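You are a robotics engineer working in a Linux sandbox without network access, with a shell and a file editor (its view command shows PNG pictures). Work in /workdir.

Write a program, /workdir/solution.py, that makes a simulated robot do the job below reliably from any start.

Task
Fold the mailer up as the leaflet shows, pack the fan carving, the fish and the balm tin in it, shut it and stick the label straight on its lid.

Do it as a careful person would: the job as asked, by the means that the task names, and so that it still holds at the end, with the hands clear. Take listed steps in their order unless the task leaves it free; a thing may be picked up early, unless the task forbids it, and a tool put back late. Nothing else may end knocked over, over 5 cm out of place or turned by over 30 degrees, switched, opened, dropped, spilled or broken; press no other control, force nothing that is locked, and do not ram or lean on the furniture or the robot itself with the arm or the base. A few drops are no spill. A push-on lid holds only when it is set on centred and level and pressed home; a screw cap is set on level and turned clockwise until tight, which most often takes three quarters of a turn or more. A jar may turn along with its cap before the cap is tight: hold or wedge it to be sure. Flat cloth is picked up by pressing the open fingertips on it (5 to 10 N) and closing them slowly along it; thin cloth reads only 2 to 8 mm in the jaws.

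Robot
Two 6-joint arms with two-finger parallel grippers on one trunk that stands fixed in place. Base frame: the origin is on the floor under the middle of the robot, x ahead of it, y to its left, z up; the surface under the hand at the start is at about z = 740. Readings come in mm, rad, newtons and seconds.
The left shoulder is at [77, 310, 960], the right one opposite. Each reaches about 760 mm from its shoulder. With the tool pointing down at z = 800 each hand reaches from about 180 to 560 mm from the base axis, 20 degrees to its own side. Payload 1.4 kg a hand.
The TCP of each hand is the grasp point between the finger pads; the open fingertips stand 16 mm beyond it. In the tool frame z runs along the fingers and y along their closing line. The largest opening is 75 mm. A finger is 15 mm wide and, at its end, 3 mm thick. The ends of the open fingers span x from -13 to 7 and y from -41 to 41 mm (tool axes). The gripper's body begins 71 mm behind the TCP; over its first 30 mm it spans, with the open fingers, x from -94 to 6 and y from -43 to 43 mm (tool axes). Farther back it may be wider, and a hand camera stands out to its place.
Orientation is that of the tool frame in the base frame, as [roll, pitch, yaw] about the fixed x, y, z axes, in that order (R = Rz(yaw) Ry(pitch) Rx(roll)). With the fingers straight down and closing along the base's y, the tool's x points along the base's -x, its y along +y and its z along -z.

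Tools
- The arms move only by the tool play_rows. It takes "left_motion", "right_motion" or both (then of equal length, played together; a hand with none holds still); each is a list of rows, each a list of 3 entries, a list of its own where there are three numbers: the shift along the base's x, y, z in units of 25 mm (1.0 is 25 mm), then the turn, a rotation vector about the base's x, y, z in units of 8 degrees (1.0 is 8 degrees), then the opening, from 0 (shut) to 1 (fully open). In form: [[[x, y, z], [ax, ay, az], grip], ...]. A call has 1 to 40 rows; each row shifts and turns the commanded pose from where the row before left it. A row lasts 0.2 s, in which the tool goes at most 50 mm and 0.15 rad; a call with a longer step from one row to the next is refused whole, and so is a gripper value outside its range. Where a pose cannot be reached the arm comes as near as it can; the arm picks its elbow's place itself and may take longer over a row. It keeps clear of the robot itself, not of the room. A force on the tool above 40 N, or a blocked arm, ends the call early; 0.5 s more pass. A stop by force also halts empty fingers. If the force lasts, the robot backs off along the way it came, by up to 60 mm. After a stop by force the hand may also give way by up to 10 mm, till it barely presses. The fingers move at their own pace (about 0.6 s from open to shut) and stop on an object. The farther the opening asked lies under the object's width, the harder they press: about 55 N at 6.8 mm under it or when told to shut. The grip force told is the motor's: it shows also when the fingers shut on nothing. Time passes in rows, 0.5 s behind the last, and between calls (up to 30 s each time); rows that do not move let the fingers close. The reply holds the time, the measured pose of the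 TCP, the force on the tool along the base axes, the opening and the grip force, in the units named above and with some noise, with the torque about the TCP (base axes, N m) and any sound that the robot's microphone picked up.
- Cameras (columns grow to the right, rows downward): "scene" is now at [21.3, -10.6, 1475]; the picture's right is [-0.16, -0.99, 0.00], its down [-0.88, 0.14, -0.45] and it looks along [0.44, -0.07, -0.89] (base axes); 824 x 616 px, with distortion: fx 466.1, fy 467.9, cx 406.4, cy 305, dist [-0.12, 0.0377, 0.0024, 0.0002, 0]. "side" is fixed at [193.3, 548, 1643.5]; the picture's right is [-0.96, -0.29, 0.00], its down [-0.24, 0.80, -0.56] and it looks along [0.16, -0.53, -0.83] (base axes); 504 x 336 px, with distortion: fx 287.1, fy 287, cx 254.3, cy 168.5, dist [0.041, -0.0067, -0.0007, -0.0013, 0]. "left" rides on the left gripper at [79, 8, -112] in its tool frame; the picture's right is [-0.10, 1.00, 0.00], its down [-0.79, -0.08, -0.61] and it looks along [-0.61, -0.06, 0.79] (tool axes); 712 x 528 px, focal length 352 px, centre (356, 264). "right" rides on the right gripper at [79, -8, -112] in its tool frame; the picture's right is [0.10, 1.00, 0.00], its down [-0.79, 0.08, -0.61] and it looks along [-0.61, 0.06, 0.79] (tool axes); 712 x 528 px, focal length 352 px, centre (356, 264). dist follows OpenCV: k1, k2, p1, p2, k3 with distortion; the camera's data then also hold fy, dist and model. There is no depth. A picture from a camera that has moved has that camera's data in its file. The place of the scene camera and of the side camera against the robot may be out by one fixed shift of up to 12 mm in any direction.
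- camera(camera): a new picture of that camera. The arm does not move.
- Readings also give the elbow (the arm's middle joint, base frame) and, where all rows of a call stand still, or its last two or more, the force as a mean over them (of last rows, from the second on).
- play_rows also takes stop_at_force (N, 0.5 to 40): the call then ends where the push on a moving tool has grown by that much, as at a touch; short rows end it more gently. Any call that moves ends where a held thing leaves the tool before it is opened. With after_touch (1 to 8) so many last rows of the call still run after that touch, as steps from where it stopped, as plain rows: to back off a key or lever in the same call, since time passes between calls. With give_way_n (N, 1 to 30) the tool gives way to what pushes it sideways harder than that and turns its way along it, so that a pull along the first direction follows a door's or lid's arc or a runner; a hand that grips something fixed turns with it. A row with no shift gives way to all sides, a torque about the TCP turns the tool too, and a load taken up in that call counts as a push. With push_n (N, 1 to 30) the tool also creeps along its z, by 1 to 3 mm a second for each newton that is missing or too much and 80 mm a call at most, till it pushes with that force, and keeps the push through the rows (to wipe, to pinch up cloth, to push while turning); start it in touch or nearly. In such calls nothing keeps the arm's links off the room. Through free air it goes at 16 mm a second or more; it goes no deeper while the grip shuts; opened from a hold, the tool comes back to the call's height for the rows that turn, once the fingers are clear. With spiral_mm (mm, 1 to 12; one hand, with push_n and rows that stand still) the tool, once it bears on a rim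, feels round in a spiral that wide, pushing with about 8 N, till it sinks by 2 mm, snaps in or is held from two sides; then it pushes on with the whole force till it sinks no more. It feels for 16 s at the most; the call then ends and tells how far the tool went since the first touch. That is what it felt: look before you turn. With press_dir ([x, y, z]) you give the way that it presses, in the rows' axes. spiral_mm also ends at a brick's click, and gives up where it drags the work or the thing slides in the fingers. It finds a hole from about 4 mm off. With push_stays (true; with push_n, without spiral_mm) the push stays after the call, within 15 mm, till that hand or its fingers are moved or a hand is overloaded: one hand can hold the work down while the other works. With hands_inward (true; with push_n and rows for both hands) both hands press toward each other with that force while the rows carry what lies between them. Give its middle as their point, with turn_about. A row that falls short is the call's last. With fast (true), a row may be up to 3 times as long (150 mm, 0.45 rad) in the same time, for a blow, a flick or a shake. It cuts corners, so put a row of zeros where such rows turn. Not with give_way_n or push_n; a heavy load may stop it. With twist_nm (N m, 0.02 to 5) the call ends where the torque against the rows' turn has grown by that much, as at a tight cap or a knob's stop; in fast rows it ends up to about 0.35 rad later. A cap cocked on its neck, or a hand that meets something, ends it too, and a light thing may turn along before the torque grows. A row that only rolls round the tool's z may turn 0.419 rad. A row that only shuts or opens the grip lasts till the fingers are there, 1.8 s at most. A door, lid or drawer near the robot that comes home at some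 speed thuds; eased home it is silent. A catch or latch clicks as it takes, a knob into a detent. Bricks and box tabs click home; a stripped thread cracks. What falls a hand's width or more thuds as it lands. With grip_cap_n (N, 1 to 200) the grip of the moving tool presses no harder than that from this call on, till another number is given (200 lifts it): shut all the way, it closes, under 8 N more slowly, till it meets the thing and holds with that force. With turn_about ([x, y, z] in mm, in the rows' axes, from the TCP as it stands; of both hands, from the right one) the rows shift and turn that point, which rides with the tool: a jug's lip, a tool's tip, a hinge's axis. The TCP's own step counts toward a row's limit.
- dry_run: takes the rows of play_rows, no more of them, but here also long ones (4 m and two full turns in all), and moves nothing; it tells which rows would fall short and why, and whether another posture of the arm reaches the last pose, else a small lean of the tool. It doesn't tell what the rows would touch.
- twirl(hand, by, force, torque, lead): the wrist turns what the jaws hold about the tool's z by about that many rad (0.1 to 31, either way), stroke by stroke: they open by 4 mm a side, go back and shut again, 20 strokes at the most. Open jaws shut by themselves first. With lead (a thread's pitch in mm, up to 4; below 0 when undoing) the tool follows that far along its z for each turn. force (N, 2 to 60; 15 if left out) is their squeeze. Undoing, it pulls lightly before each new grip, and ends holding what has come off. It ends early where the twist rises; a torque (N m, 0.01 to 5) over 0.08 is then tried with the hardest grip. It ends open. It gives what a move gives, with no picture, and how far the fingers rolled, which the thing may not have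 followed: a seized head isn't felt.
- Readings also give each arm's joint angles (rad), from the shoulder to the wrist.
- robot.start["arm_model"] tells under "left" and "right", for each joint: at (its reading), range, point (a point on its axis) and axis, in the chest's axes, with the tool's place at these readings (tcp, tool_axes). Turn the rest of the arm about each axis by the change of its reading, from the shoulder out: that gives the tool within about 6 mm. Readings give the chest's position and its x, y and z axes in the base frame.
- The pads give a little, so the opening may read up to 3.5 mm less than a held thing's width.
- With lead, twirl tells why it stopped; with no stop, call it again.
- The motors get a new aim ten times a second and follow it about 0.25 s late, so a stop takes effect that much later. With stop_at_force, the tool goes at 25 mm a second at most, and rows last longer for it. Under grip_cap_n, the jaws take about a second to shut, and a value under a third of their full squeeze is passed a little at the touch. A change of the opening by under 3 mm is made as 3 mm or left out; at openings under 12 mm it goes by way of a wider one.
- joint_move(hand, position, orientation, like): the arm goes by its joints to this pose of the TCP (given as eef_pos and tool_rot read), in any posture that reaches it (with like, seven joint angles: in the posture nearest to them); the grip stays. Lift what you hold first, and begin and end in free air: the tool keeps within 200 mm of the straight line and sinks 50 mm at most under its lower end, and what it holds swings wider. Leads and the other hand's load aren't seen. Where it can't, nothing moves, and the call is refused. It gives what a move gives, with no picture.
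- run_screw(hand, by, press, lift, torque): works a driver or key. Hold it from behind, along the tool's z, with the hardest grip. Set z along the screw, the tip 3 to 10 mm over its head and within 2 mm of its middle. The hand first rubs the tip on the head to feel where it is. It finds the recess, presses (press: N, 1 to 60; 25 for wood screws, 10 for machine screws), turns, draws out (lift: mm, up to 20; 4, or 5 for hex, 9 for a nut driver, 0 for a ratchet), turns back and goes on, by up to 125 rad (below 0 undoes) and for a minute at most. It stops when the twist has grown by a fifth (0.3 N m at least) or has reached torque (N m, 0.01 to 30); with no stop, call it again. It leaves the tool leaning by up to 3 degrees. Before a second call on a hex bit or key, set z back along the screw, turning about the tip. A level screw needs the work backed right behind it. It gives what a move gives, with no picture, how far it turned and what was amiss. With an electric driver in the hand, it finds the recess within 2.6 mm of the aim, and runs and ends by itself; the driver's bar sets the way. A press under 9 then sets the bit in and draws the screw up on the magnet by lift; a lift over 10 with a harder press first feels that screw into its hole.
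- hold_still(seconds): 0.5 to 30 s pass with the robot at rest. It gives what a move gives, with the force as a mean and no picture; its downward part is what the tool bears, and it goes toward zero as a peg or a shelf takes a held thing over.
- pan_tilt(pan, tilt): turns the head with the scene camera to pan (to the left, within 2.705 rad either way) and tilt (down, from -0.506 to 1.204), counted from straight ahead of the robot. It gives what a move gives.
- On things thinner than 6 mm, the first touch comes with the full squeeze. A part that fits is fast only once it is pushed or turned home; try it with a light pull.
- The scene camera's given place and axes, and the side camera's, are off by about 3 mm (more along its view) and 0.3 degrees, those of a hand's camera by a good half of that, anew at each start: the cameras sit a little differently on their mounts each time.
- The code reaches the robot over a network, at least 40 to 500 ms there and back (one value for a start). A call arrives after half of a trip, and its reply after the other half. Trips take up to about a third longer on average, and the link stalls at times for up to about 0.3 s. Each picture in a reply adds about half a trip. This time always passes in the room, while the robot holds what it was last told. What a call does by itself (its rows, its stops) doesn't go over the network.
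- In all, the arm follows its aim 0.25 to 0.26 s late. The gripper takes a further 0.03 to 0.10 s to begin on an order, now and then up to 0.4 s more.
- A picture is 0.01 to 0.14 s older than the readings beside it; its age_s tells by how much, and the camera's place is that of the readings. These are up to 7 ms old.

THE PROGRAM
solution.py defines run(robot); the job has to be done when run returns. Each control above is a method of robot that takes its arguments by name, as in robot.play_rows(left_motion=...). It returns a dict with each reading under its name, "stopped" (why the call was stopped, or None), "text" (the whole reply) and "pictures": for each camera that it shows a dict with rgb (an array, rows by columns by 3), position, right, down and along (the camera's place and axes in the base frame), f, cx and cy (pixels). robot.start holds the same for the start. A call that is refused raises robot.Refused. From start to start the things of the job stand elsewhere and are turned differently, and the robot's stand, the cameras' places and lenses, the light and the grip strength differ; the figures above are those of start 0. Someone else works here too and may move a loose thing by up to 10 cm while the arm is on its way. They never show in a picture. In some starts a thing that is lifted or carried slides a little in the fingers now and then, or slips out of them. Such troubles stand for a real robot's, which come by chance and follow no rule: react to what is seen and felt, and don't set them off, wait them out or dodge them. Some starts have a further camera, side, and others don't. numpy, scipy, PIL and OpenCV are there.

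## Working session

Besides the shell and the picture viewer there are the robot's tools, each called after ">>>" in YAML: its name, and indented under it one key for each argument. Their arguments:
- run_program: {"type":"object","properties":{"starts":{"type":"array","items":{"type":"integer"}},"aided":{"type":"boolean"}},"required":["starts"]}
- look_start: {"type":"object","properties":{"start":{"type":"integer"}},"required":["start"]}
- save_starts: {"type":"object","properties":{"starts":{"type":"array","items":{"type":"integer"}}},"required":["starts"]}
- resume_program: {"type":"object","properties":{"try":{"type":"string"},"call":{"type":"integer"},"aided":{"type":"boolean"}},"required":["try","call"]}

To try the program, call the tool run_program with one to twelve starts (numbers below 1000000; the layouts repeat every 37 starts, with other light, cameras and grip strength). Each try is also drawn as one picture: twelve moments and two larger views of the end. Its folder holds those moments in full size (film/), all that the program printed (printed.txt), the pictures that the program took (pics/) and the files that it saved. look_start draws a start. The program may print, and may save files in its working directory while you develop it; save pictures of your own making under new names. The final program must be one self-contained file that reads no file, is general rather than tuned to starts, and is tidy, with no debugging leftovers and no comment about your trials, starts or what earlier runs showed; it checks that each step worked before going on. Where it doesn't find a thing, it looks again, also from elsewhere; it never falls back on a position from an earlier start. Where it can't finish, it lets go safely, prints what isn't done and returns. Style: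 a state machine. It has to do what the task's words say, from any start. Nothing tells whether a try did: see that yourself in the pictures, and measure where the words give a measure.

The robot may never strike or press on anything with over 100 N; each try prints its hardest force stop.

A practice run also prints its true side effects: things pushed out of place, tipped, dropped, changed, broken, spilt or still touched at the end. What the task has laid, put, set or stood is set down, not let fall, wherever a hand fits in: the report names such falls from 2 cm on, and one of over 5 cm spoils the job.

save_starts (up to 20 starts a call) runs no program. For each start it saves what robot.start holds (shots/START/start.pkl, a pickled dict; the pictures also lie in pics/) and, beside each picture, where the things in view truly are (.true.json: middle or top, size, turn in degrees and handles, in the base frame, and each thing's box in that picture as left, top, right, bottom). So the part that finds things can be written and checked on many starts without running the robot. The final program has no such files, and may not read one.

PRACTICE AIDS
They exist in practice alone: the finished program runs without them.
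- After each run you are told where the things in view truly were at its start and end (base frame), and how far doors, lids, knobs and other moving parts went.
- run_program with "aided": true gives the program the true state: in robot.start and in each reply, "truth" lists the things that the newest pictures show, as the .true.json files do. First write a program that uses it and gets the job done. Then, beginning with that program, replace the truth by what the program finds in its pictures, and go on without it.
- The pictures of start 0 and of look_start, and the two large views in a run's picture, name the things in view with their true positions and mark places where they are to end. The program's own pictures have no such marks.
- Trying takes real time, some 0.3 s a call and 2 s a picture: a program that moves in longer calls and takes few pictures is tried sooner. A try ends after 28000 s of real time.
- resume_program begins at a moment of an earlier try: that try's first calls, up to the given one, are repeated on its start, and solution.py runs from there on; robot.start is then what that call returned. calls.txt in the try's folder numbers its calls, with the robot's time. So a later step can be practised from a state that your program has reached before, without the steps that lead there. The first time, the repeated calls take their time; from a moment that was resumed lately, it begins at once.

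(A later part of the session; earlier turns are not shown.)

```bash
cd /workdir && ls && wc -l src/*.py dev/*.py && cat src/h_job.py
```

```text
an.py
dev
ed.py
eh.py
f.sh
l.sh
lk.sh
lk2.py
m.py
mk.py
o.sh
old
pics
runs
shots
sm.sh
solution.py
src
ss.py
start0
th.py
tool_sheet.py
   120 src/a_geom.py
   263 src/b_arm.py
   152 src/c_flat.py
    38 src/d_box.py
   195 src/e_sight.py
   274 src/f_moves.py
   103 src/g_lid.py
    87 src/g_pack.py
   495 src/h_job.py
    54 dev/bot1.py
   105 dev/bot2.py
    20 dev/cam.py
    29 dev/data.py
   190 dev/debug.py
    26 dev/e1.py
    22 dev/e2.py
    28 dev/e3.py
    38 dev/fake.py
    59 dev/flat.py
     1 dev/full.py
    40 dev/kin.py
    39 dev/lib0.py
    10 dev/off.py
   112 dev/p1.py
    15 dev/reach.py
    14 dev/replay.py
    17 dev/tipforce.py
    23 dev/v1.py
    24 dev/v2.py
    29 dev/v3.py
    25 dev/v4.py
    12 dev/v5.py
    25 dev/x1.py
    30 dev/x2.py
    22 dev/x3.py
    24 dev/x4.py
    25 dev/x5.py
    28 dev/x6.py
    30 dev/x7.py
    21 dev/x8.py
  2864 total


# ---------------------------------------------------------------- what the robot knows of the work

SURVEY = [dict(u=10, w=60, z=130, heading=20, pitch=-10), dict(u=20, w=110, z=110, heading=85),
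          dict(u=10, w=70, z=70, heading=100, roll=-20), dict(u=30, w=120, z=80, heading=65, pitch=20),
          dict(u=20, w=110, z=90, heading=40, roll=25), dict(u=10, w=90, z=80, roll=35),
          dict(u=30, w=50, z=70, pitch=15), dict(u=10, w=0, z=70, heading=-30, roll=-10, pitch=-15)]
# For each kind of hinge: the least angle that will do once it is creased, the usual one, and the largest.
CREASED = {'inner': (22, 30, 140), 'ear': (78, 90, 120), 'front': (19, 28, 92), 'back': (0, 41, 60),
           'outer': (19, 30, 70), 'tuck': (52, 68, 110), 'wing': (85, 100, 135), 'lid': (86, 90, 92)}


class Bench:
    """The two hands, and the mailer's place and folds as last seen."""

    def __init__(self, robot):
        self.robot = robot
        self.left, self.right = self.hands = [Hand(robot, name, robot.start) for name in ('left', 'right')]
        self.left.other, self.right.other = self.right, self.left
        self.box = self.lane = self.scene_pose = None
        self.folds = dict.fromkeys(PANELS, 0.0)

    def park(self):
        for hand in self.hands:
            hand.park()

    def scene(self):
        view = View(self.robot.camera(camera='scene')['pictures']['scene'])
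        if self.scene_pose:
            view.place, view.axes = self.scene_pose
        return view

    def locate_blank(self):
        view = self.scene()
        rough = search_blank(view, self.box, 130, 40, cell=3.0)
        if len(settle_view(view, rough, (8, 4, 3), [30, 30, 0, 0, 0, 5])[0]) < 80:
            raise Failed('the blank is not in sight')
        place, axes = self.scene_pose
        back = axes @ view.axes.T
        self.box = Frame(*(place + back @ (rough.origin - view.place))[:2], rough.yaw + turn_of(back)[2])

    def survey(self, hand):
        """Learn an arm's errors from its camera's pictures of the blank."""
        sightings, misses, before = [], [], self.box
        for stance in SURVEY:
            hand.fly(Frame(np.clip(self.box.x, 310, 380), self.box.y), **stance)
            view = hand.look()
            hide_shut_fingers(view, hand.side)
            carry_view(view, search_blank(view, self.box, 60, 12, blur=2), self.box)
            if len(settle_view(view, self.box, (15, 8, 4, 3), [30, 30, 30, 8, 8, 8])[0]) > 40:
                sightings.append((view, view.place, view.axes))
                misses = fit_arm(hand, sightings)
        if sum(miss < 5 for miss in misses) < 5:
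            raise Failed(f'the {hand.name} hand\'s pictures of the blank do not agree')
        hand.chain.tip = FINGERTIP + np.median([see_fingertips(view) for view, _, _ in sightings], 0)
        hand.fly(self.box, u=0, w=80, z=50, gap=8)
        hand.chain.tip[2] += touch_down(hand, CARD) - CARD + 0.5
        hand.sweep([dict(z=20), dict(z=160, w=100)])
        hand.park()
        self.locate_blank()
        if not self.box.near(before, 2, 1):
            raise Failed('the blank has moved')

    def locate(self, *hands):
        """Find the mailer anew; the stances of the given hands, which are at it, go along. Gives the sight of it."""
        edges = Edges(self.scene(), self.box)
        edges.locate(self.folds)
        self.box = edges.frame
        for hand in hands:
            if not hand.frame.near(self.box, 25, 10):
                raise Failed('the mailer has moved')
            hand.frame = self.box
        return edges

    def measure(self, *groups, hand=None):
        """Find the mailer and the angles of some groups of hinges, with the help of a hand's camera if given."""
        sights = [self.locate()]
        if hand:
            sights.append(Edges(hand.look(), self.box, 3))
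            sights[1].search(self.folds, 4, 0.7, 1.2)
        self.fit(sights, groups)

    def fit(self, sights, groups, reluctance=0.5):
        for names in groups:
            choices = {name: [self.folds[name], *np.arange(0, CREASED[name.split()[-1]][2], 1.5 * len(names)**2)]
                       for name in names}
            self.folds.update(fit_hinges(sights, self.folds, choices, reluctance))

    def overviews(self):
        """Sights of the mailer with the hands clear: from the scene camera, then from each hand's camera."""
        yield Edges(self.scene(), self.box)
        for hand in self.hands:
            hand.fly(Frame(0, self.lane), u=370, w=260, z=220, heading=90, pitch=30, gap=74)
            view = hand.look()
            hand.park()
            yield Edges(view, self.box)

    def reassess(self, doubtful):
        """Find the mailer by the panels that are not in doubt, then the angles of the doubtful hinges."""
        for edges in self.overviews():
            with suppress(Failed):
                edges.locate({**self.folds, **dict.fromkeys(doubtful, np.nan)})
                self.fit([edges], [doubtful], reluctance=7)
            with suppress(Failed):
                edges.locate(self.folds)
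                self.box = edges.frame
                return
        raise Failed('the mailer is not in sight')

    def creased(self, name):
        return self.folds[name] >= CREASED[name.split()[-1]][0]

    def until_creased(self, name, tries, hand=None):
        """Give out tries till a hinge is seen to stay folded far enough."""
        for attempt in tries:
            if self.creased(name):
                return
            yield attempt
            self.folds[name] = CREASED[name.split()[-1]][1]
            self.measure([name], hand=hand)
        if not self.creased(name):
            raise Failed(f'the {name} hinge does not stay folded')

    def seek(self, hand, name, ground, swing):
        """Look for a thing on a hand's side with the scene camera, then with that hand's camera."""
        region = Frame(450, self.lane + 200 * hand.side)
        spot = see_thing(self.scene(), name, region, ground, 330, swing)
        for w, heading in (330, 0), (240, 25), (400, -15):
            if spot is None:
                hand.fly(Frame(0, self.lane), u=290, w=w, z=200, heading=heading, gap=74)
                spot = see_thing(hand.look(), name, region, ground, 330, swing)
        return spot

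    def slide_box(self, x, y):
        """Take the box by its left side to a place, and keep hold of it."""
        hold_side(self.left, self.box)
        self.box = Frame(x, y)
        self.left.carry(self.box)

    def bring_box(self, x, y):
        if not self.box.near(Frame(x, y), 18, 5):
            self.slide_box(x, y)
            leave_side(self.left)
            self.locate()

    def locked(self, hand):
        return self.folds[hand.name + ' outer'] > 83

    def spring_back(self):
        """Note the angles to which the flaps return when no hand holds them."""
        limits = {'right wing': 100} if self.locked(self.left) else {'front': 50, 'back': 40}
        self.folds.update({name: min(self.folds[name], limit) for name, limit in limits.items()})
        for hand in self.hands:
            if not self.locked(hand):
                self.folds[hand.name + ' inner'] += self.folds[hand.name + ' top']
                self.folds[hand.name + ' top'] = 0

    def fold_side(self, hand):
        outer, top, inner = (f'{hand.name} {part}' for part in ('outer', 'top', 'inner'))
        for _ in range(3):
            for _ in self.until_creased(outer, range(3)):
                lift_side(hand, self.box, self.folds[outer], self.folds[inner])
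            roll_side(hand, self.box, self.folds[outer], self.folds[inner])
            self.folds.update({outer: 90, top: 85, inner: 95})
            if lock_side(hand):
                return
            self.folds.update({outer: 50, top: 0, inner: 115})
            self.measure([outer, inner])
        raise Failed(f'the {hand.name} side does not lock')


# ---------------------------------------------------------------- the state machine

# The hinges whose angles are in doubt when a state breaks off.
AT_STAKE = {'raise_back': ['back'], 'raise_front': ['back'], 'pin_ears': ['back'], 'crease_tuck': ['tuck'],
            'lock_left_side': ['left outer', 'left inner'], 'lock_right_side': ['right outer', 'right inner'],
            'shut_lid': ['lid', 'tuck']}


class Job(Bench):
    """The states of the job. Each does one step, checks it, and gives the state that follows."""

    def __init__(self, robot):
        super().__init__(robot)
        self.packed, self.labelled, self.setbacks, self.broken_off = set(), False, 0, None

    def advance(self, state):
        try:
            return state()
        except (Failed, self.robot.Refused) as trouble:
            print(f'Setback in {state.__name__}: {trouble}')
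            self.setbacks += 1
            if state != self.recover:
                self.broken_off = state.__name__
            return self.recover if self.setbacks < 12 else self.finish

    def find_blank(self):
        """Find the blank, and take the scene camera's sight of it as the measure of all places."""
        self.park()
        for pan, tilt in (-0.1, 1.08), (-0.4, 1.0), (0.3, 1.0):
            self.robot.pan_tilt(pan=pan, tilt=tilt)
            view = self.scene()
            self.box = search_blank(view, Frame(350, 400 * pan), 240, 60, cell=3.0)
            if len(settle_view(view, self.box, (8, 4, 3), [30, 30, 8, 0.3, 0.3, 5])[0]) > 110:
                self.scene_pose, self.lane = (view.place, view.axes), self.box.y
                return self.survey_arms
        raise Failed('the blank is not in sight')

    def survey_arms(self):
        for hand in self.hands:
            if not hand.surveyed:
                self.survey(hand)
                hand.surveyed = True
        return self.square_blank

    def square_blank(self):
        """Lay the blank square to the robot, where both hands reach all its flaps."""
        goal = Frame(np.clip(self.box.x, 303, 345), self.lane + 5)
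        for _ in range(4):
            if not self.box.near(goal, 15, 5):
                drag(self.hands, self.box, goal)
                self.box = goal
                self.locate()
        if not self.box.near(goal, 30, 10):
            raise Failed('the blank does not slide')
        return self.crease_flaps

    def crease_flaps(self):
        """Crease the inner wall and the ears of each side while the other hand holds the blank down."""
        for hand in self.right, self.left:
            holder = hand.other
            inner, front, back = (f'{hand.name} {flap}' for flap in ('inner', 'front ear', 'back ear'))
            if all(map(self.creased, (inner, front, back))):
                continue
            hand.fly(self.box, u=0, w=200, z=110)
            holder.fly(self.box, u=-15, w=48, z=90, heading=85, pitch=30, gap=74)
            press_down(holder, 20, (0, -4))
            self.locate()
            for force in self.until_creased(inner, (15, 18, 12) * 2, hand):
                start_side(hand, self.box, force)
            for _ in self.until_creased(front, range(4), hand):
                crease_ear(hand, self.box, -84, self.folds[front])
            hand.go(u=0, w=170, z=105, pitch=0)
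            holder.sweep([dict(push=NO_PUSH), dict(z=20), dict(u=45)])
            press_down(holder, 20, (0, -4))
            self.locate()
            for _ in self.until_creased(back, range(4), hand):
                crease_ear(hand, self.box, 88, self.folds[back])
            holder.sweep([dict(push=NO_PUSH), dict(z=90), dict(w=120), dict(w=180, z=130, heading=20, pitch=0)])
        return self.raise_back

    def raise_back(self):
        """Lift the back wall by its left ear, and hand it over to the right hand."""
        left, right, wall = self.left, self.right, self.folds['back']
        self.locate()
        grip_back_ear(left, self.box, wall, max(6, wall - 30))
        turn_back_wall(left, (wall, 0), (max(wall, 20), 2))
        self.box = Frame(np.clip(self.box.x, 345, 374), self.lane + 10)
        left.carry(self.box)
        turn_back_wall(left, (max(wall, 20), 2), (42, 1))
        self.folds['back'] = 41
        self.locate()
        grip_back_ear(right, self.box, 41, 3)
        leave_back_ear(left)
        self.box = Frame(378, self.lane + 20)
        right.carry(self.box)
        return self.raise_front

    def raise_front(self):
        self.locate()
        self.left.fly(self.box, u=-102, w=60, z=100, heading=90, pitch=16, gap=30)
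        if self.folds['front']:
            self.measure(['front'], hand=self.left)
        for _ in self.until_creased('front', range(3), self.left):
            tip_box(self.right)
        self.right.go(push=(-2, 0, -8), speed=3, **on_back_ear(45, 7))
        self.folds['back'] = 45
        self.locate(self.left)
        raise_front_wall(self.left, self.folds['front'])
        self.folds['front'] = 88
        return self.pin_ears

    def pin_ears(self):
        """Take both right ears in the right hand, which so holds the front and the back wall upright."""
        left, right = self.left, self.right
        self.locate(right)
        right.go(push=NO_PUSH)
        turn_back_wall(right, (45, 0), (70, 0))
        self.folds['back'] = 89
        for heading, slack in (0, 4.5), (2.5, 4.5), (-2.5, 4.5), (1, 7), (-1.5, 10), (-4.5, 20), (4.5, 20):
            if pin_front_ear(right, heading, slack):
                left.go(gap=24, settle=2)
                self.measure(['front'], hand=left)
                if self.folds['front'] > 85:
                    break
                left.go(gap=0)
            right.sweep([dict(push=NO_PUSH, **on_back_ear(88, 46)), on_back_ear(70, 32)], speed=12)
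        else:
            raise Failed('the front ear does not go between the fingers')
        left.go(gap=40)
        left.sweep([dict(z=110), dict(w=150, z=130, gap=0)])
        self.measure(['front'])
        if self.folds['front'] < 80:
            raise Failed('the front wall does not stand')
        return self.lock_left_side

    def lock_left_side(self):
        self.fold_side(self.left)
        self.folds.update(front=89.5, back=89.5)
        self.right.go(gap=16, push=NO_PUSH)
        self.right.sweep([dict(u=20, z=90, pitch=42), dict(u=-15, w=200, z=150, pitch=12)])
        return self.lock_right_side

    def lock_right_side(self):
        self.locate()
        self.slide_box(378, self.lane + 90)
        self.left.go(push=(0, 0, -10))
        self.locate()
        self.fold_side(self.right)
        self.right.park()
        leave_side(self.left)
        return self.pack

    def pack(self):
        self.locate()
        self.bring_box(350, max(self.lane + 20, -110))
        self.park()
        spots = {name: self.seek(self.left, name, BOARD, 180) for name in GOODS if name not in self.packed}
        for name, spot in spots.items():
            if spot is None:
                raise Failed(f'the {name} is not in sight')
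            if not self.holds(spot):
                self.fetch(name, spot)
            self.packed.add(name)
        return self.check_packing

    def holds(self, spot):
        return all(np.abs(self.box.local(spot.origin)[:2]) < (HALF_DEPTH, EAR_HINGE))

    def fetch(self, name, spot):
        """Take a thing that was seen at a frame, after a closer look, and lay it in the box."""
        hand = self.left
        for _ in range(4):
            flip = (spot.yaw + 25) % 180 - 25 - spot.yaw
            hold = GOODS[name][1] * cos(flip)
            hover(hand, name, spot.moved(0, 0, flip))
            seen = see_thing(hand.look(), name, spot, BOARD, 120, 20)
            if seen and seen.near(spot, 25, 15):
                straddle(hand, seen.moved(0, 0, flip), hold)
                spot, seen = seen, see_thing(hand.look(), name, seen, BOARD, 120, 20) or seen
                if seen.near(spot, 12, 10):
                    pick(hand, name)
                    self.locate()
                    return lay(hand, name, self.box, hold)
            if seen is None:
                break
            spot = seen
        raise Failed(f'the {name} is not where it was')

    def check_packing(self):
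        self.park()
        view = self.locate().view
        for name in GOODS:
            spot = see_thing(view, name, self.box.moved(80, 150, 0), CARD, 330, 180)
            if spot and not self.holds(spot):
                self.packed.remove(name)
                raise Failed(f'the {name} is not in the box')
        self.bring_box(352, np.clip(self.lane + 60, -45, 20))
        return self.crease_tuck

    def crease_tuck(self):
        """Crease the tuck flap while the left hand holds the lid."""
        left, right = self.left, self.right
        hold_lid(left, self.box)
        left.go(push=(-2, 0, -5))
        self.locate()
        for _ in self.until_creased('tuck', range(3)):
            if self.folds['tuck'] < 25:
                start_tuck(right, self.box)
                self.folds['tuck'] = 35
                self.locate()
            fold_tuck(right, self.box, 0, 132)
            right.go(settle=5)
            leave_tuck(right)
        return self.crease_wings

    def crease_wings(self):
        """Crease the right wing, and hold the lid by it for the left one."""
        left, right = self.left, self.right
        fold_wing(right, self.box)
        self.folds['right wing'] = 175
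        right.go(push=(-1, 0, -9))
        if not left.parked:
            left.go(gap=30, push=NO_PUSH)
            left.go(w=190, z=165)
        self.locate()
        fold_wing(left, self.box)
        left.go(settle=16)
        for hand in self.hands:
            leave_wing(hand)
            self.folds[hand.name + ' wing'] = CREASED['wing'][1]
        self.locate()
        return self.shut_lid

    def shut_lid(self):
        right, lid = self.right, self.folds['lid']
        if lid < 60:
            fold_tuck(right, self.box, lid, 110)
            lower_lid(right, lid)
        else:
            right.fly(self.box, u=-10, w=5, z=170, heading=90, pitch=42, gap=70, finger=OUTER)
        press_lid(right)
        self.park()
        self.folds.update(lid=90, tuck=90)
        self.measure(['lid'])
        if not self.creased('lid'):
            raise Failed('the lid does not stay shut')
        return self.stick_label

    def stick_label(self):
        left, right = self.left, self.right
        label = self.seek(right, 'label', FEEDER, 45)
        if label is None:
            raise Failed('the label is not in sight')
        if self.holds(label):
            reach_label(left, label)
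            return self.press_label
        right.fly(label, u=-70, w=0, z=120, heading=90, roll=-55, gap=16)
        label = see_thing(right.look(), 'label', label, FEEDER, 30, 15)
        if label is None:
            raise Failed('the label is not where it was')
        take_label(right, label)
        right.fly(self.box.moved(*LABEL_PLACE), u=-15, w=0, z=165, heading=90, roll=-60)
        hanging = right.frame.moved(12, 0, 0).sloped(146, 33)
        label = see_thing(self.locate().view, 'label', hanging, 0, 20, 20)
        if label is None:
            raise Failed('the label is not in the fingers')
        spot = self.box.moved(*LABEL_PLACE)
        lay_label(right, spot.moved(0, 0, hanging.yaw - label.yaw).moved(0, -hanging.local(label.origin)[1], 0))
        reach_label(left, spot)
        free_label(right)
        right.park()
        return self.press_label

    def press_label(self):
        rub_label(self.left)
        self.park()
        label = see_thing(self.locate().view, 'label', self.box, LID_TOP, 70, 30)
        if label is None:
            raise Failed('the label is not on the lid')
        self.labelled = label.near(self.box.moved(*LABEL_PLACE), 20, 8)
        return self.finish

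    def recover(self):
        """Clear the hands, see how far the mailer is folded, and go on from there."""
        for hand in self.hands:
            if not hand.parked:
                let_go(hand)
        self.park()
        if not self.scene_pose:
            return self.find_blank
        if not self.right.surveyed:
            self.locate_blank()
            return self.survey_arms
        self.spring_back()
        self.reassess(AT_STAKE.get(self.broken_off, []))
        self.spring_back()
        if not self.locked(self.left):
            return self.square_blank if self.broken_off in ('square_blank', 'crease_flaps') else self.raise_back
        for done, state in ((self.locked(self.right), self.lock_right_side), (len(self.packed) == len(GOODS), self.pack),
                            (self.folds['tuck'] > 25, self.check_packing), (self.creased('right wing'), self.crease_tuck),
                            (self.creased('left wing'), self.crease_wings), (self.creased('lid'), self.shut_lid)):
            if not done:
                return state
        return self.stick_label

    def finish(self):
        for hand in self.hands:
            if not hand.parked:
                with suppress(Failed, self.robot.Refused):
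                    let_go(hand)
                    hand.park()
        steps = {'folding the mailer': all(map(self.locked, self.hands)),
                 **{f'packing the {name}': name in self.packed for name in GOODS},
                 'shutting the lid': self.creased('lid'), 'sticking the label on straight': self.labelled}
        undone = [step for step, done in steps.items() if not done]
        print('Not done: ' + ', '.join(undone) if undone else 'The mailer is packed, shut and labelled.')


def run(robot):
    job = Job(robot)
    state = job.find_blank
    while state:
        state = job.advance(state)
```

```bash
cd /workdir && cat src/a_geom.py src/b_arm.py
```

```text
"""Fold a roll-end mailer, pack three goods in it, shut it and label it.

Lengths are in mm, angles in degrees, forces in newtons. Heights count from the table top.
The mailer's frame has its origin in the middle of its floor, u toward the lid, v to the left.
"""
import re
from contextlib import suppress
from copy import copy
from itertools import product

import cv2
import numpy as np
from scipy.optimize import least_squares
from scipy.spatial import cKDTree
from scipy.spatial.transform import Rotation
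from scipy.special import erf

TABLE = 740.0
CARD = 2.8


class Failed(Exception):
    """A step did not have its effect."""


# ---------------------------------------------------------------- geometry

def turn(vector):
    """Rotation matrix of a rotation vector in degrees."""
    return cv2.Rodrigues(np.radians(np.asarray(vector, float)))[0]


def turn_of(matrix):
    """Rotation vector in degrees of a rotation matrix."""
    return np.degrees(Rotation.from_matrix(matrix).as_rotvec())


def sin(angle):
    return np.sin(np.radians(angle))


def cos(angle):
    return np.cos(np.radians(angle))


def unit(vectors):
    return vectors / (np.linalg.norm(vectors, axis=-1, keepdims=True) + 1e-12)


def shade_of(rgb):
    return np.log(rgb[..., :2].astype(np.float32).mean(-1) + 8)


class Frame:
    """A place and a turn on the table."""

    def __init__(self, x=0.0, y=0.0, yaw=0.0):
        self.x, self.y, self.yaw = x, y, yaw
        self.origin = np.array([x, y, TABLE])
        self.axes = turn([0, 0, yaw])

    def world(self, points):
        return np.asarray(points, float) @ self.axes.T + self.origin

    def local(self, points):
        return (np.asarray(points, float) - self.origin) @ self.axes

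    def moved(self, du, dv, dyaw):
        frame = Frame(*self.world([du, dv, 0])[:2], self.yaw + dyaw)
        frame.origin, frame.axes = self.world([du, dv, 0]), self.axes @ turn([0, 0, dyaw])
        return frame

    def sloped(self, height, angle):
        """This frame raised off the table, with u running downhill."""
        frame = copy(self)
        frame.origin, frame.axes = self.world([0, 0, height]), self.axes @ turn([0, angle, 0])
        return frame

    def near(self, other, distance, angle):
        return np.linalg.norm(self.origin - other.origin) < distance and abs(self.yaw - other.yaw) < angle


class View:
    """A picture with its camera."""

    def __init__(self, picture):
        self.rgb = picture['rgb']
        self.place = np.array(picture['position'], float)
        left, _, right = np.linalg.svd(np.c_[picture['right'], picture['down'], picture['along']])
        self.axes = left @ right
        self.lens = np.array([[picture['f'], 0, picture['cx']],
                              [0, picture.get('fy', picture['f']), picture['cy']], [0, 0, 1.0]])
        self.dist = np.array(picture.get('dist', np.zeros(5)), float)
        self.shade = shade_of(self.rgb)

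    def project(self, points):
        seen = (np.asarray(points, float) - self.place) @ self.axes
        depth = np.maximum(seen[..., 2], 1e-3)
        x, y = seen[..., 0] / depth, seen[..., 1] / depth
        k1, k2, p1, p2, k3 = self.dist
        r = np.minimum(x * x + y * y, 4)
        radial = 1 + r * (k1 + r * (k2 + r * k3))
        bent = np.stack([x * radial + 2 * p1 * x * y + p2 * (r + 2 * x * x),
                         y * radial + p1 * (r + 2 * y * y) + 2 * p2 * x * y], -1)
        return bent * self.lens[[0, 1], [0, 1]] + self.lens[:2, 2]

    def read(self, image, points):
        """Values of a float image at points in space; NaN outside the picture."""
        pixels = np.clip(self.project(points), -1e4, 1e4).astype(np.float32)
        flat = pixels.reshape(len(pixels), -1, 2)
        values = cv2.remap(image, flat[..., 0], flat[..., 1], cv2.INTER_LINEAR,
                           borderValue=(np.nan,) * 4)
        return values.reshape(pixels.shape[:-1] + image.shape[2:])

    def plan(self, image, frame, half, cell, height):
        """The image laid on a level square round a frame: rows run along u, columns along v."""
        steps = np.arange(-half, half + cell / 2, cell)
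        grid = np.stack(np.meshgrid(steps, steps, [height], indexing='ij'), -1)[:, :, 0]
        return self.read(image, frame.world(grid))


# ---------------------------------------------------------------- arms

DOWN = np.diag([-1.0, 1, -1])
FLANGE = np.array([[0, 0, 1.0], [0, 1, 0], [-1, 0, 0]])
WRIST_TO_TCP = np.array([166.3, 0, -44])
FINGERTIP = np.array([-2, 0, 16.0])
FINGERTIP_HALF_WIDTH = 7.5
LOWEST = np.array([-147, -88, -88, -88, -88, -118.0])
HIGHEST = np.array([147, 118, 85, 88, 88, 118.0])
STRETCHED = -55
FRICTION_LAG = np.array([0.06, 0.2, 0.18, 0.55, 0.52, 0.55])
ROWS_LATE = np.array([0, 0, 0, 0.45, 0.45, 0.45])
STIFFNESS = np.radians([350, 350, 400, 30, 22, 20]) * 1000
WIDEST = 75.0
INNER, MIDDLE, OUTER = 1, 0, -1


class Chain:
    """Kinematics of one arm, with the joint offsets and the base shift that its readings lack."""

    def __init__(self, side):
        self.base = np.array([60, 300.0 * side, 960])
        self.offsets, self.shift, self.tip = np.zeros(6), np.zeros(3), FINGERTIP.copy()

    def links(self, joints):
        """Joint places, joint axes, TCP and tool axes as the robot reckons them."""
        place, axes, places, spins = self.base, np.eye(3), [], []
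        reaches = (0, 0, 0), (20, 0, 0), (0, 0, 264), (245, 0, 60), (74, 0, 0), (0, 0, 0)
        for reach, axis, angle in zip(reaches, (2, 1, 1, 1, 2, 0), joints):
            place = place + axes @ reach
            places.append(place)
            spins.append(axes[:, axis])
            axes = axes @ turn(np.eye(3)[axis] * angle)
        return np.array(places), np.array(spins), place + axes @ WRIST_TO_TCP, axes @ FLANGE

    def solve(self, tcp, axes):
        """Joint angles for a TCP pose as the robot reckons it."""
        last = axes @ FLANGE.T
        wrist = tcp - last @ WRIST_TO_TCP - self.base
        swing = np.arctan2(wrist[1], wrist[0])
        m = turn([0, 0, -np.degrees(swing)]) @ last
        dip = (np.arctan2(-m[2, 0], m[0, 0]) + 2) % (2 * np.pi) - 2
        out, up = np.hypot(*wrist[:2]) - 20 - 74 * np.cos(dip), wrist[2] + 74 * np.sin(dip)
        upper, fore = 264, np.hypot(245, 60)
        bend = np.arccos(np.clip((out**2 + up**2 - upper**2 - fore**2) / (2 * upper * fore), -1, 1))
        shoulder = np.arctan2(out, up) - np.arctan2(fore * np.sin(bend), upper + fore * np.cos(bend))
        elbow = bend - np.arctan2(245, 60)
        return np.degrees([swing, shoulder, elbow, dip - shoulder - elbow,
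                           np.arcsin(np.clip(m[1, 0], -1, 1)), np.arctan2(-m[1, 2], m[1, 1])])

    def true_tcp(self, joints):
        tcp, axes = self.links(joints + self.offsets)[2:]
        return tcp + self.shift, axes

    def joints_for(self, tip, axes):
        return self.solve(tip - axes @ self.tip - self.shift, axes) - self.offsets

    def leaned(self, joints, angle):
        """Joints that keep the fingertips where they are, with the wrist tipped away from the trunk."""
        tcp, axes = self.true_tcp(joints)
        return self.joints_for(tcp + axes @ self.tip, turn([0, angle, 0]) @ axes)

    def give(self, joints, force):
        """How far the soft joints yield when the fingertips push with a force."""
        places, spins, tcp, axes = self.links(joints)
        return np.cross(spins, tcp + axes @ self.tip - places) @ force / STIFFNESS


def rows_for(plans, lean):
    """The rows that play the steps of one hand or of both."""
    rows = {hand.name + '_motion': [] for hand in plans}
    for strides in zip(*[hand.strides(steps, lean) for hand, steps in plans.items()]):
        parts = 1 + int(max(max(np.linalg.norm(shift) / 49, np.linalg.norm(spin) / 8.4) for shift, spin, _ in strides))
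        for own, (shift, spin, grip) in zip(rows.values(), strides):
            own += [[list(shift / parts / 25), list(spin / parts / 8), grip]] * parts
    return rows


class Hand:
    """One arm, moved by stances. A stance is given in a frame, alike for both hands:

    u, w, z  the working point; w counts toward the hand's own side
    finger   which point that is: the INNER or OUTER finger's tip, or the MIDDLE between them
    heading  turn from +u toward the other hand's side
    roll     lean of the fingers toward the inner finger
    pitch    lean of the fingers toward the heading
    gap      opening
    push     force (u, w, z) that the working point is to exert
    """

    KEYS = 'u', 'w', 'z', 'finger', 'heading', 'roll', 'pitch', 'gap', 'push'
    PLAIN = dict(finger=MIDDLE, heading=0, roll=0, pitch=0, gap=0, push=np.zeros(3))

    def __init__(self, robot, name, reply):
        self.robot, self.name = robot, name
        self.side = 1 if name == 'left' else -1
        self.mirror = np.array([1, self.side, 1])
        self.chain = Chain(self.side)
        self.frame, self.stance, self.other, self.clicks = Frame(), None, None, 0
        self.parked = self.laden = self.surveyed = False
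        self.take(reply)
        self.rest_here()
        self.asked_gap, self.asked_force = min(self.gap, WIDEST), np.zeros(3)

    def take(self, reply):
        """Note the readings of a reply."""
        self.reply = reply
        self.tcp = np.array(reply[self.name + '_eef_pos'], float)
        self.axes = Rotation.from_euler('xyz', reply[self.name + '_tool_rot']).as_matrix()
        self.joints = self.chain.solve(self.tcp, self.axes)
        self.gap, self.squeeze = reply[self.name + '_finger_gap'], reply[self.name + '_finger_force']
        self.force = np.array(reply[self.name + '_wrist_force'], float)

    def rest_here(self):
        self.command, self.wanted, self.lead = (self.tcp, self.axes), self.joints, np.zeros(6)

    def to_finger(self, axes, finger, gap):
        """From the middle of the fingertips to the working point, at the height of its lower corner."""
        return axes[:, 1] * -self.side * finger * gap / 2 - [0, 0, FINGERTIP_HALF_WIDTH * abs(axes[2, 0])]

    def joints_at(self, frame, stance):
        """Joints for a stance; the tool leans away from it where a joint would meet its limit."""
        axes = (frame.axes @ turn([0, 0, -self.side * stance['heading']])
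                @ turn([-self.side * stance['roll'], 0, 0]) @ turn([0, -stance['pitch'], 0]) @ DOWN)
        point = frame.world(self.mirror * [stance['u'], stance['w'], stance['z']])
        low, high = LOWEST + 3 - np.minimum(self.chain.offsets, 0), HIGHEST - 3 - np.maximum(self.chain.offsets, 0)
        for _ in range(80):
            joints = self.chain.joints_for(point - self.to_finger(axes, stance['finger'], stance['gap']), axes)
            excess = (joints - np.clip(joints, low, high))[3:]
            excess[0] += np.clip(0.2 * (STRETCHED - joints[2]), 0, 2)
            if np.abs(excess).max() < 0.05:
                break
            axes = turn(-0.7 * excess @ self.chain.links(joints)[1][3:]) @ axes
        return joints

    def step(self, frame, stance):
        return self.joints_at(frame, stance), stance['gap'], frame.axes @ (self.mirror * stance['push'])

    def where(self):
        """Where the working point has got to, as (u, w, z)."""
        tcp, axes = self.chain.true_tcp(self.joints)
        point = tcp + axes @ self.chain.tip + self.to_finger(axes, self.stance['finger'], self.gap)
        return self.frame.local(point) * self.mirror

    def miss(self):
        return self.where() - [self.stance[key] for key in 'uwz']

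    def strides(self, steps, lean):
        """Shift, turn and grip for each (joints, gap, force) step, leading by friction, lateness and give."""
        if lean:
            steps = [(self.chain.leaned(joints, lean), gap, force) for joints, gap, force in steps]
        for (joints, self.asked_gap, self.asked_force), (coming, _, _) in zip(steps, steps[1:] + steps[-1:]):
            self.lead = np.clip(self.lead + 8 * (joints - self.wanted), -FRICTION_LAG, FRICTION_LAG)
            self.wanted, self.parked = joints, False
            led = joints + self.lead + ROWS_LATE * (coming - joints) + self.chain.give(joints, self.asked_force)
            old, self.command = self.command, self.chain.links(np.clip(led, LOWEST + 0.5, HIGHEST - 0.5))[2:]
            yield (self.command[0] - old[0], turn_of(self.command[1] @ old[1].T),
                   float(np.clip(self.asked_gap / WIDEST, 0, 1)))

    def can_play(self, plans, lean=0):
        rows = rows_for({copy(hand): steps for hand, steps in plans.items()}, lean)
        return 'short by' not in self.robot.dry_run(**rows)['text']

    def reaches(self, **change):
        return self.can_play({self: [self.step(self.frame, {**self.stance, **change})]})

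    def play(self, steps, other_steps=(), **options):
        """Run steps, with as many of the other hand if given; the wrists lean away from the trunk if they must."""
        other = self.other
        while steps:
            plans = {hand: own[:30] for hand, own in ((self, steps), (other, other_steps)) if own}
            lean = next((lean for lean in (0, 3, 6, 10, 15) if self.can_play(plans, lean)), None)
            if lean is None:
                raise Failed(f'a move is out of the {self.name} arm\'s reach')
            reply = self.robot.play_rows(**rows_for(plans, lean), **options)
            self.clicks += (reply.get('heard') or '').count('click')
            stop, done, standing, pushing = reply['stopped'], 30, other.wanted, other.asked_force
            for hand in self, other:
                hand.take(reply)
                if stop:
                    hand.rest_here()
            if stop:
                # A flap that parts from the fingers stops a call just as a lost load does.
                if 'left the tool' not in stop or any(hand.laden and hand.name + ' hand' in stop
                                                      for hand in (self, other)):
                    raise Failed(stop)
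                done = min(int(re.search(r'row (\d+)|$', stop)[1] or 1), len(steps) - 1)
                if pushing.any() and not other_steps:
                    other.play([(other.joints + (standing - other.joints) * share, other.asked_gap, pushing * share)
                                for share in np.linspace(0.2, 1, 8)])
            steps, other_steps = steps[done:], other_steps[done:]

    def sweep(self, changes, speed=25, settle=0, **options):
        """Go straight from stance to stance, each given by what changes; speed in mm a row."""
        steps, old = [], self.stance
        for change in changes:
            new = {**old, **change}
            way = np.linalg.norm([new[key] - old[key] for key in 'uwz'])
            swing = np.linalg.norm([new[key] - old[key] for key in ('heading', 'roll', 'pitch')])
            jaws = abs(new['gap'] * new['finger'] - old['gap'] * old['finger'])
            count = int(np.ceil(max(max(way, 3 * swing) / change.get('speed', speed), swing / 7, jaws / 12, 1)))
            for share in np.arange(1, count + 1) / count:
                stance = {key: np.multiply(old[key], 1 - share) + np.multiply(new[key], share)
                          for key in self.KEYS}
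                steps.append(self.step(self.frame, stance))
            old = new
        self.play(steps + steps[-1:] * settle, **options)
        self.stance = {key: old[key] for key in self.KEYS}

    def go(self, speed=25, settle=0, **change):
        self.sweep([change], speed, settle)

    def fly(self, frame, **stance):
        """Go by the joints, through free air, to a stance in a frame."""
        stance = {**self.PLAIN, **stance}
        start, way = self.wanted, self.joints_at(frame, stance) - self.wanted
        count = int(np.abs(way * [1.6, 1.6, 1.6, 1, 1, 1]).max() / 7) + 1
        shares = np.r_[np.arange(1, count), count - 0.3, count] / count
        self.play([(start + way * share, stance['gap'], np.zeros(3)) for share in shares])
        self.frame, self.stance = frame, stance

    def refer(self, frame):
        """Give the present stance in another frame."""
        point = self.frame.world(self.mirror * [self.stance[key] for key in 'uwz'])
        u, w, _ = frame.local(point) * self.mirror
        heading = self.stance['heading'] + self.side * ((frame.yaw - self.frame.yaw + 180) % 360 - 180)
        self.frame, self.stance = frame, dict(self.stance, u=u, w=w, heading=heading)

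    def carry(self, frame, both=False, speed=12):
        """Keep the stance, or those of both hands, while its frame moves to another place."""
        old, new = [np.array([each.x, each.y, each.yaw]) for each in (self.frame, frame)]
        count = int(np.linalg.norm((new - old) * [1, 1, 3]) / speed) + 1
        frames = [Frame(*(old + (new - old) * share)) for share in np.arange(1, count + 1) / count]
        hands = (self, self.other)[:1 + both]
        self.play(*[[hand.step(each, hand.stance) for each in frames] for hand in hands])
        for hand in hands:
            hand.frame = frame

    def park(self):
        if not self.parked:
            self.fly(Frame(), u=300, w=450, z=180, heading=-20, gap=self.asked_gap)
            self.parked = True

    def take_stance(self):
        """Make the pose that the hand has got to its stance."""
        angles = Rotation.from_matrix(self.chain.true_tcp(self.joints)[1] @ DOWN).as_euler('ZXY', degrees=True)
        heading, roll, pitch = -angles * [self.side, self.side, 1]
        self.frame, self.stance = Frame(), dict(self.PLAIN, heading=heading, roll=roll, pitch=pitch, gap=self.gap)
        self.stance.update(zip('uwz', self.where()))

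    def look(self):
        """A picture of the hand's camera, placed where it truly is."""
        view = View(self.robot.camera(camera=self.name)['pictures'][self.name])
        view.mount = self.axes.T @ (view.place - self.tcp), self.axes.T @ view.axes
        view.joints = self.joints
        self.place_view(view)
        return view

    def place_view(self, view):
        tcp, axes = self.chain.true_tcp(view.joints)
        view.place, view.axes = tcp + axes @ view.mount[0], axes @ view.mount[1]
```

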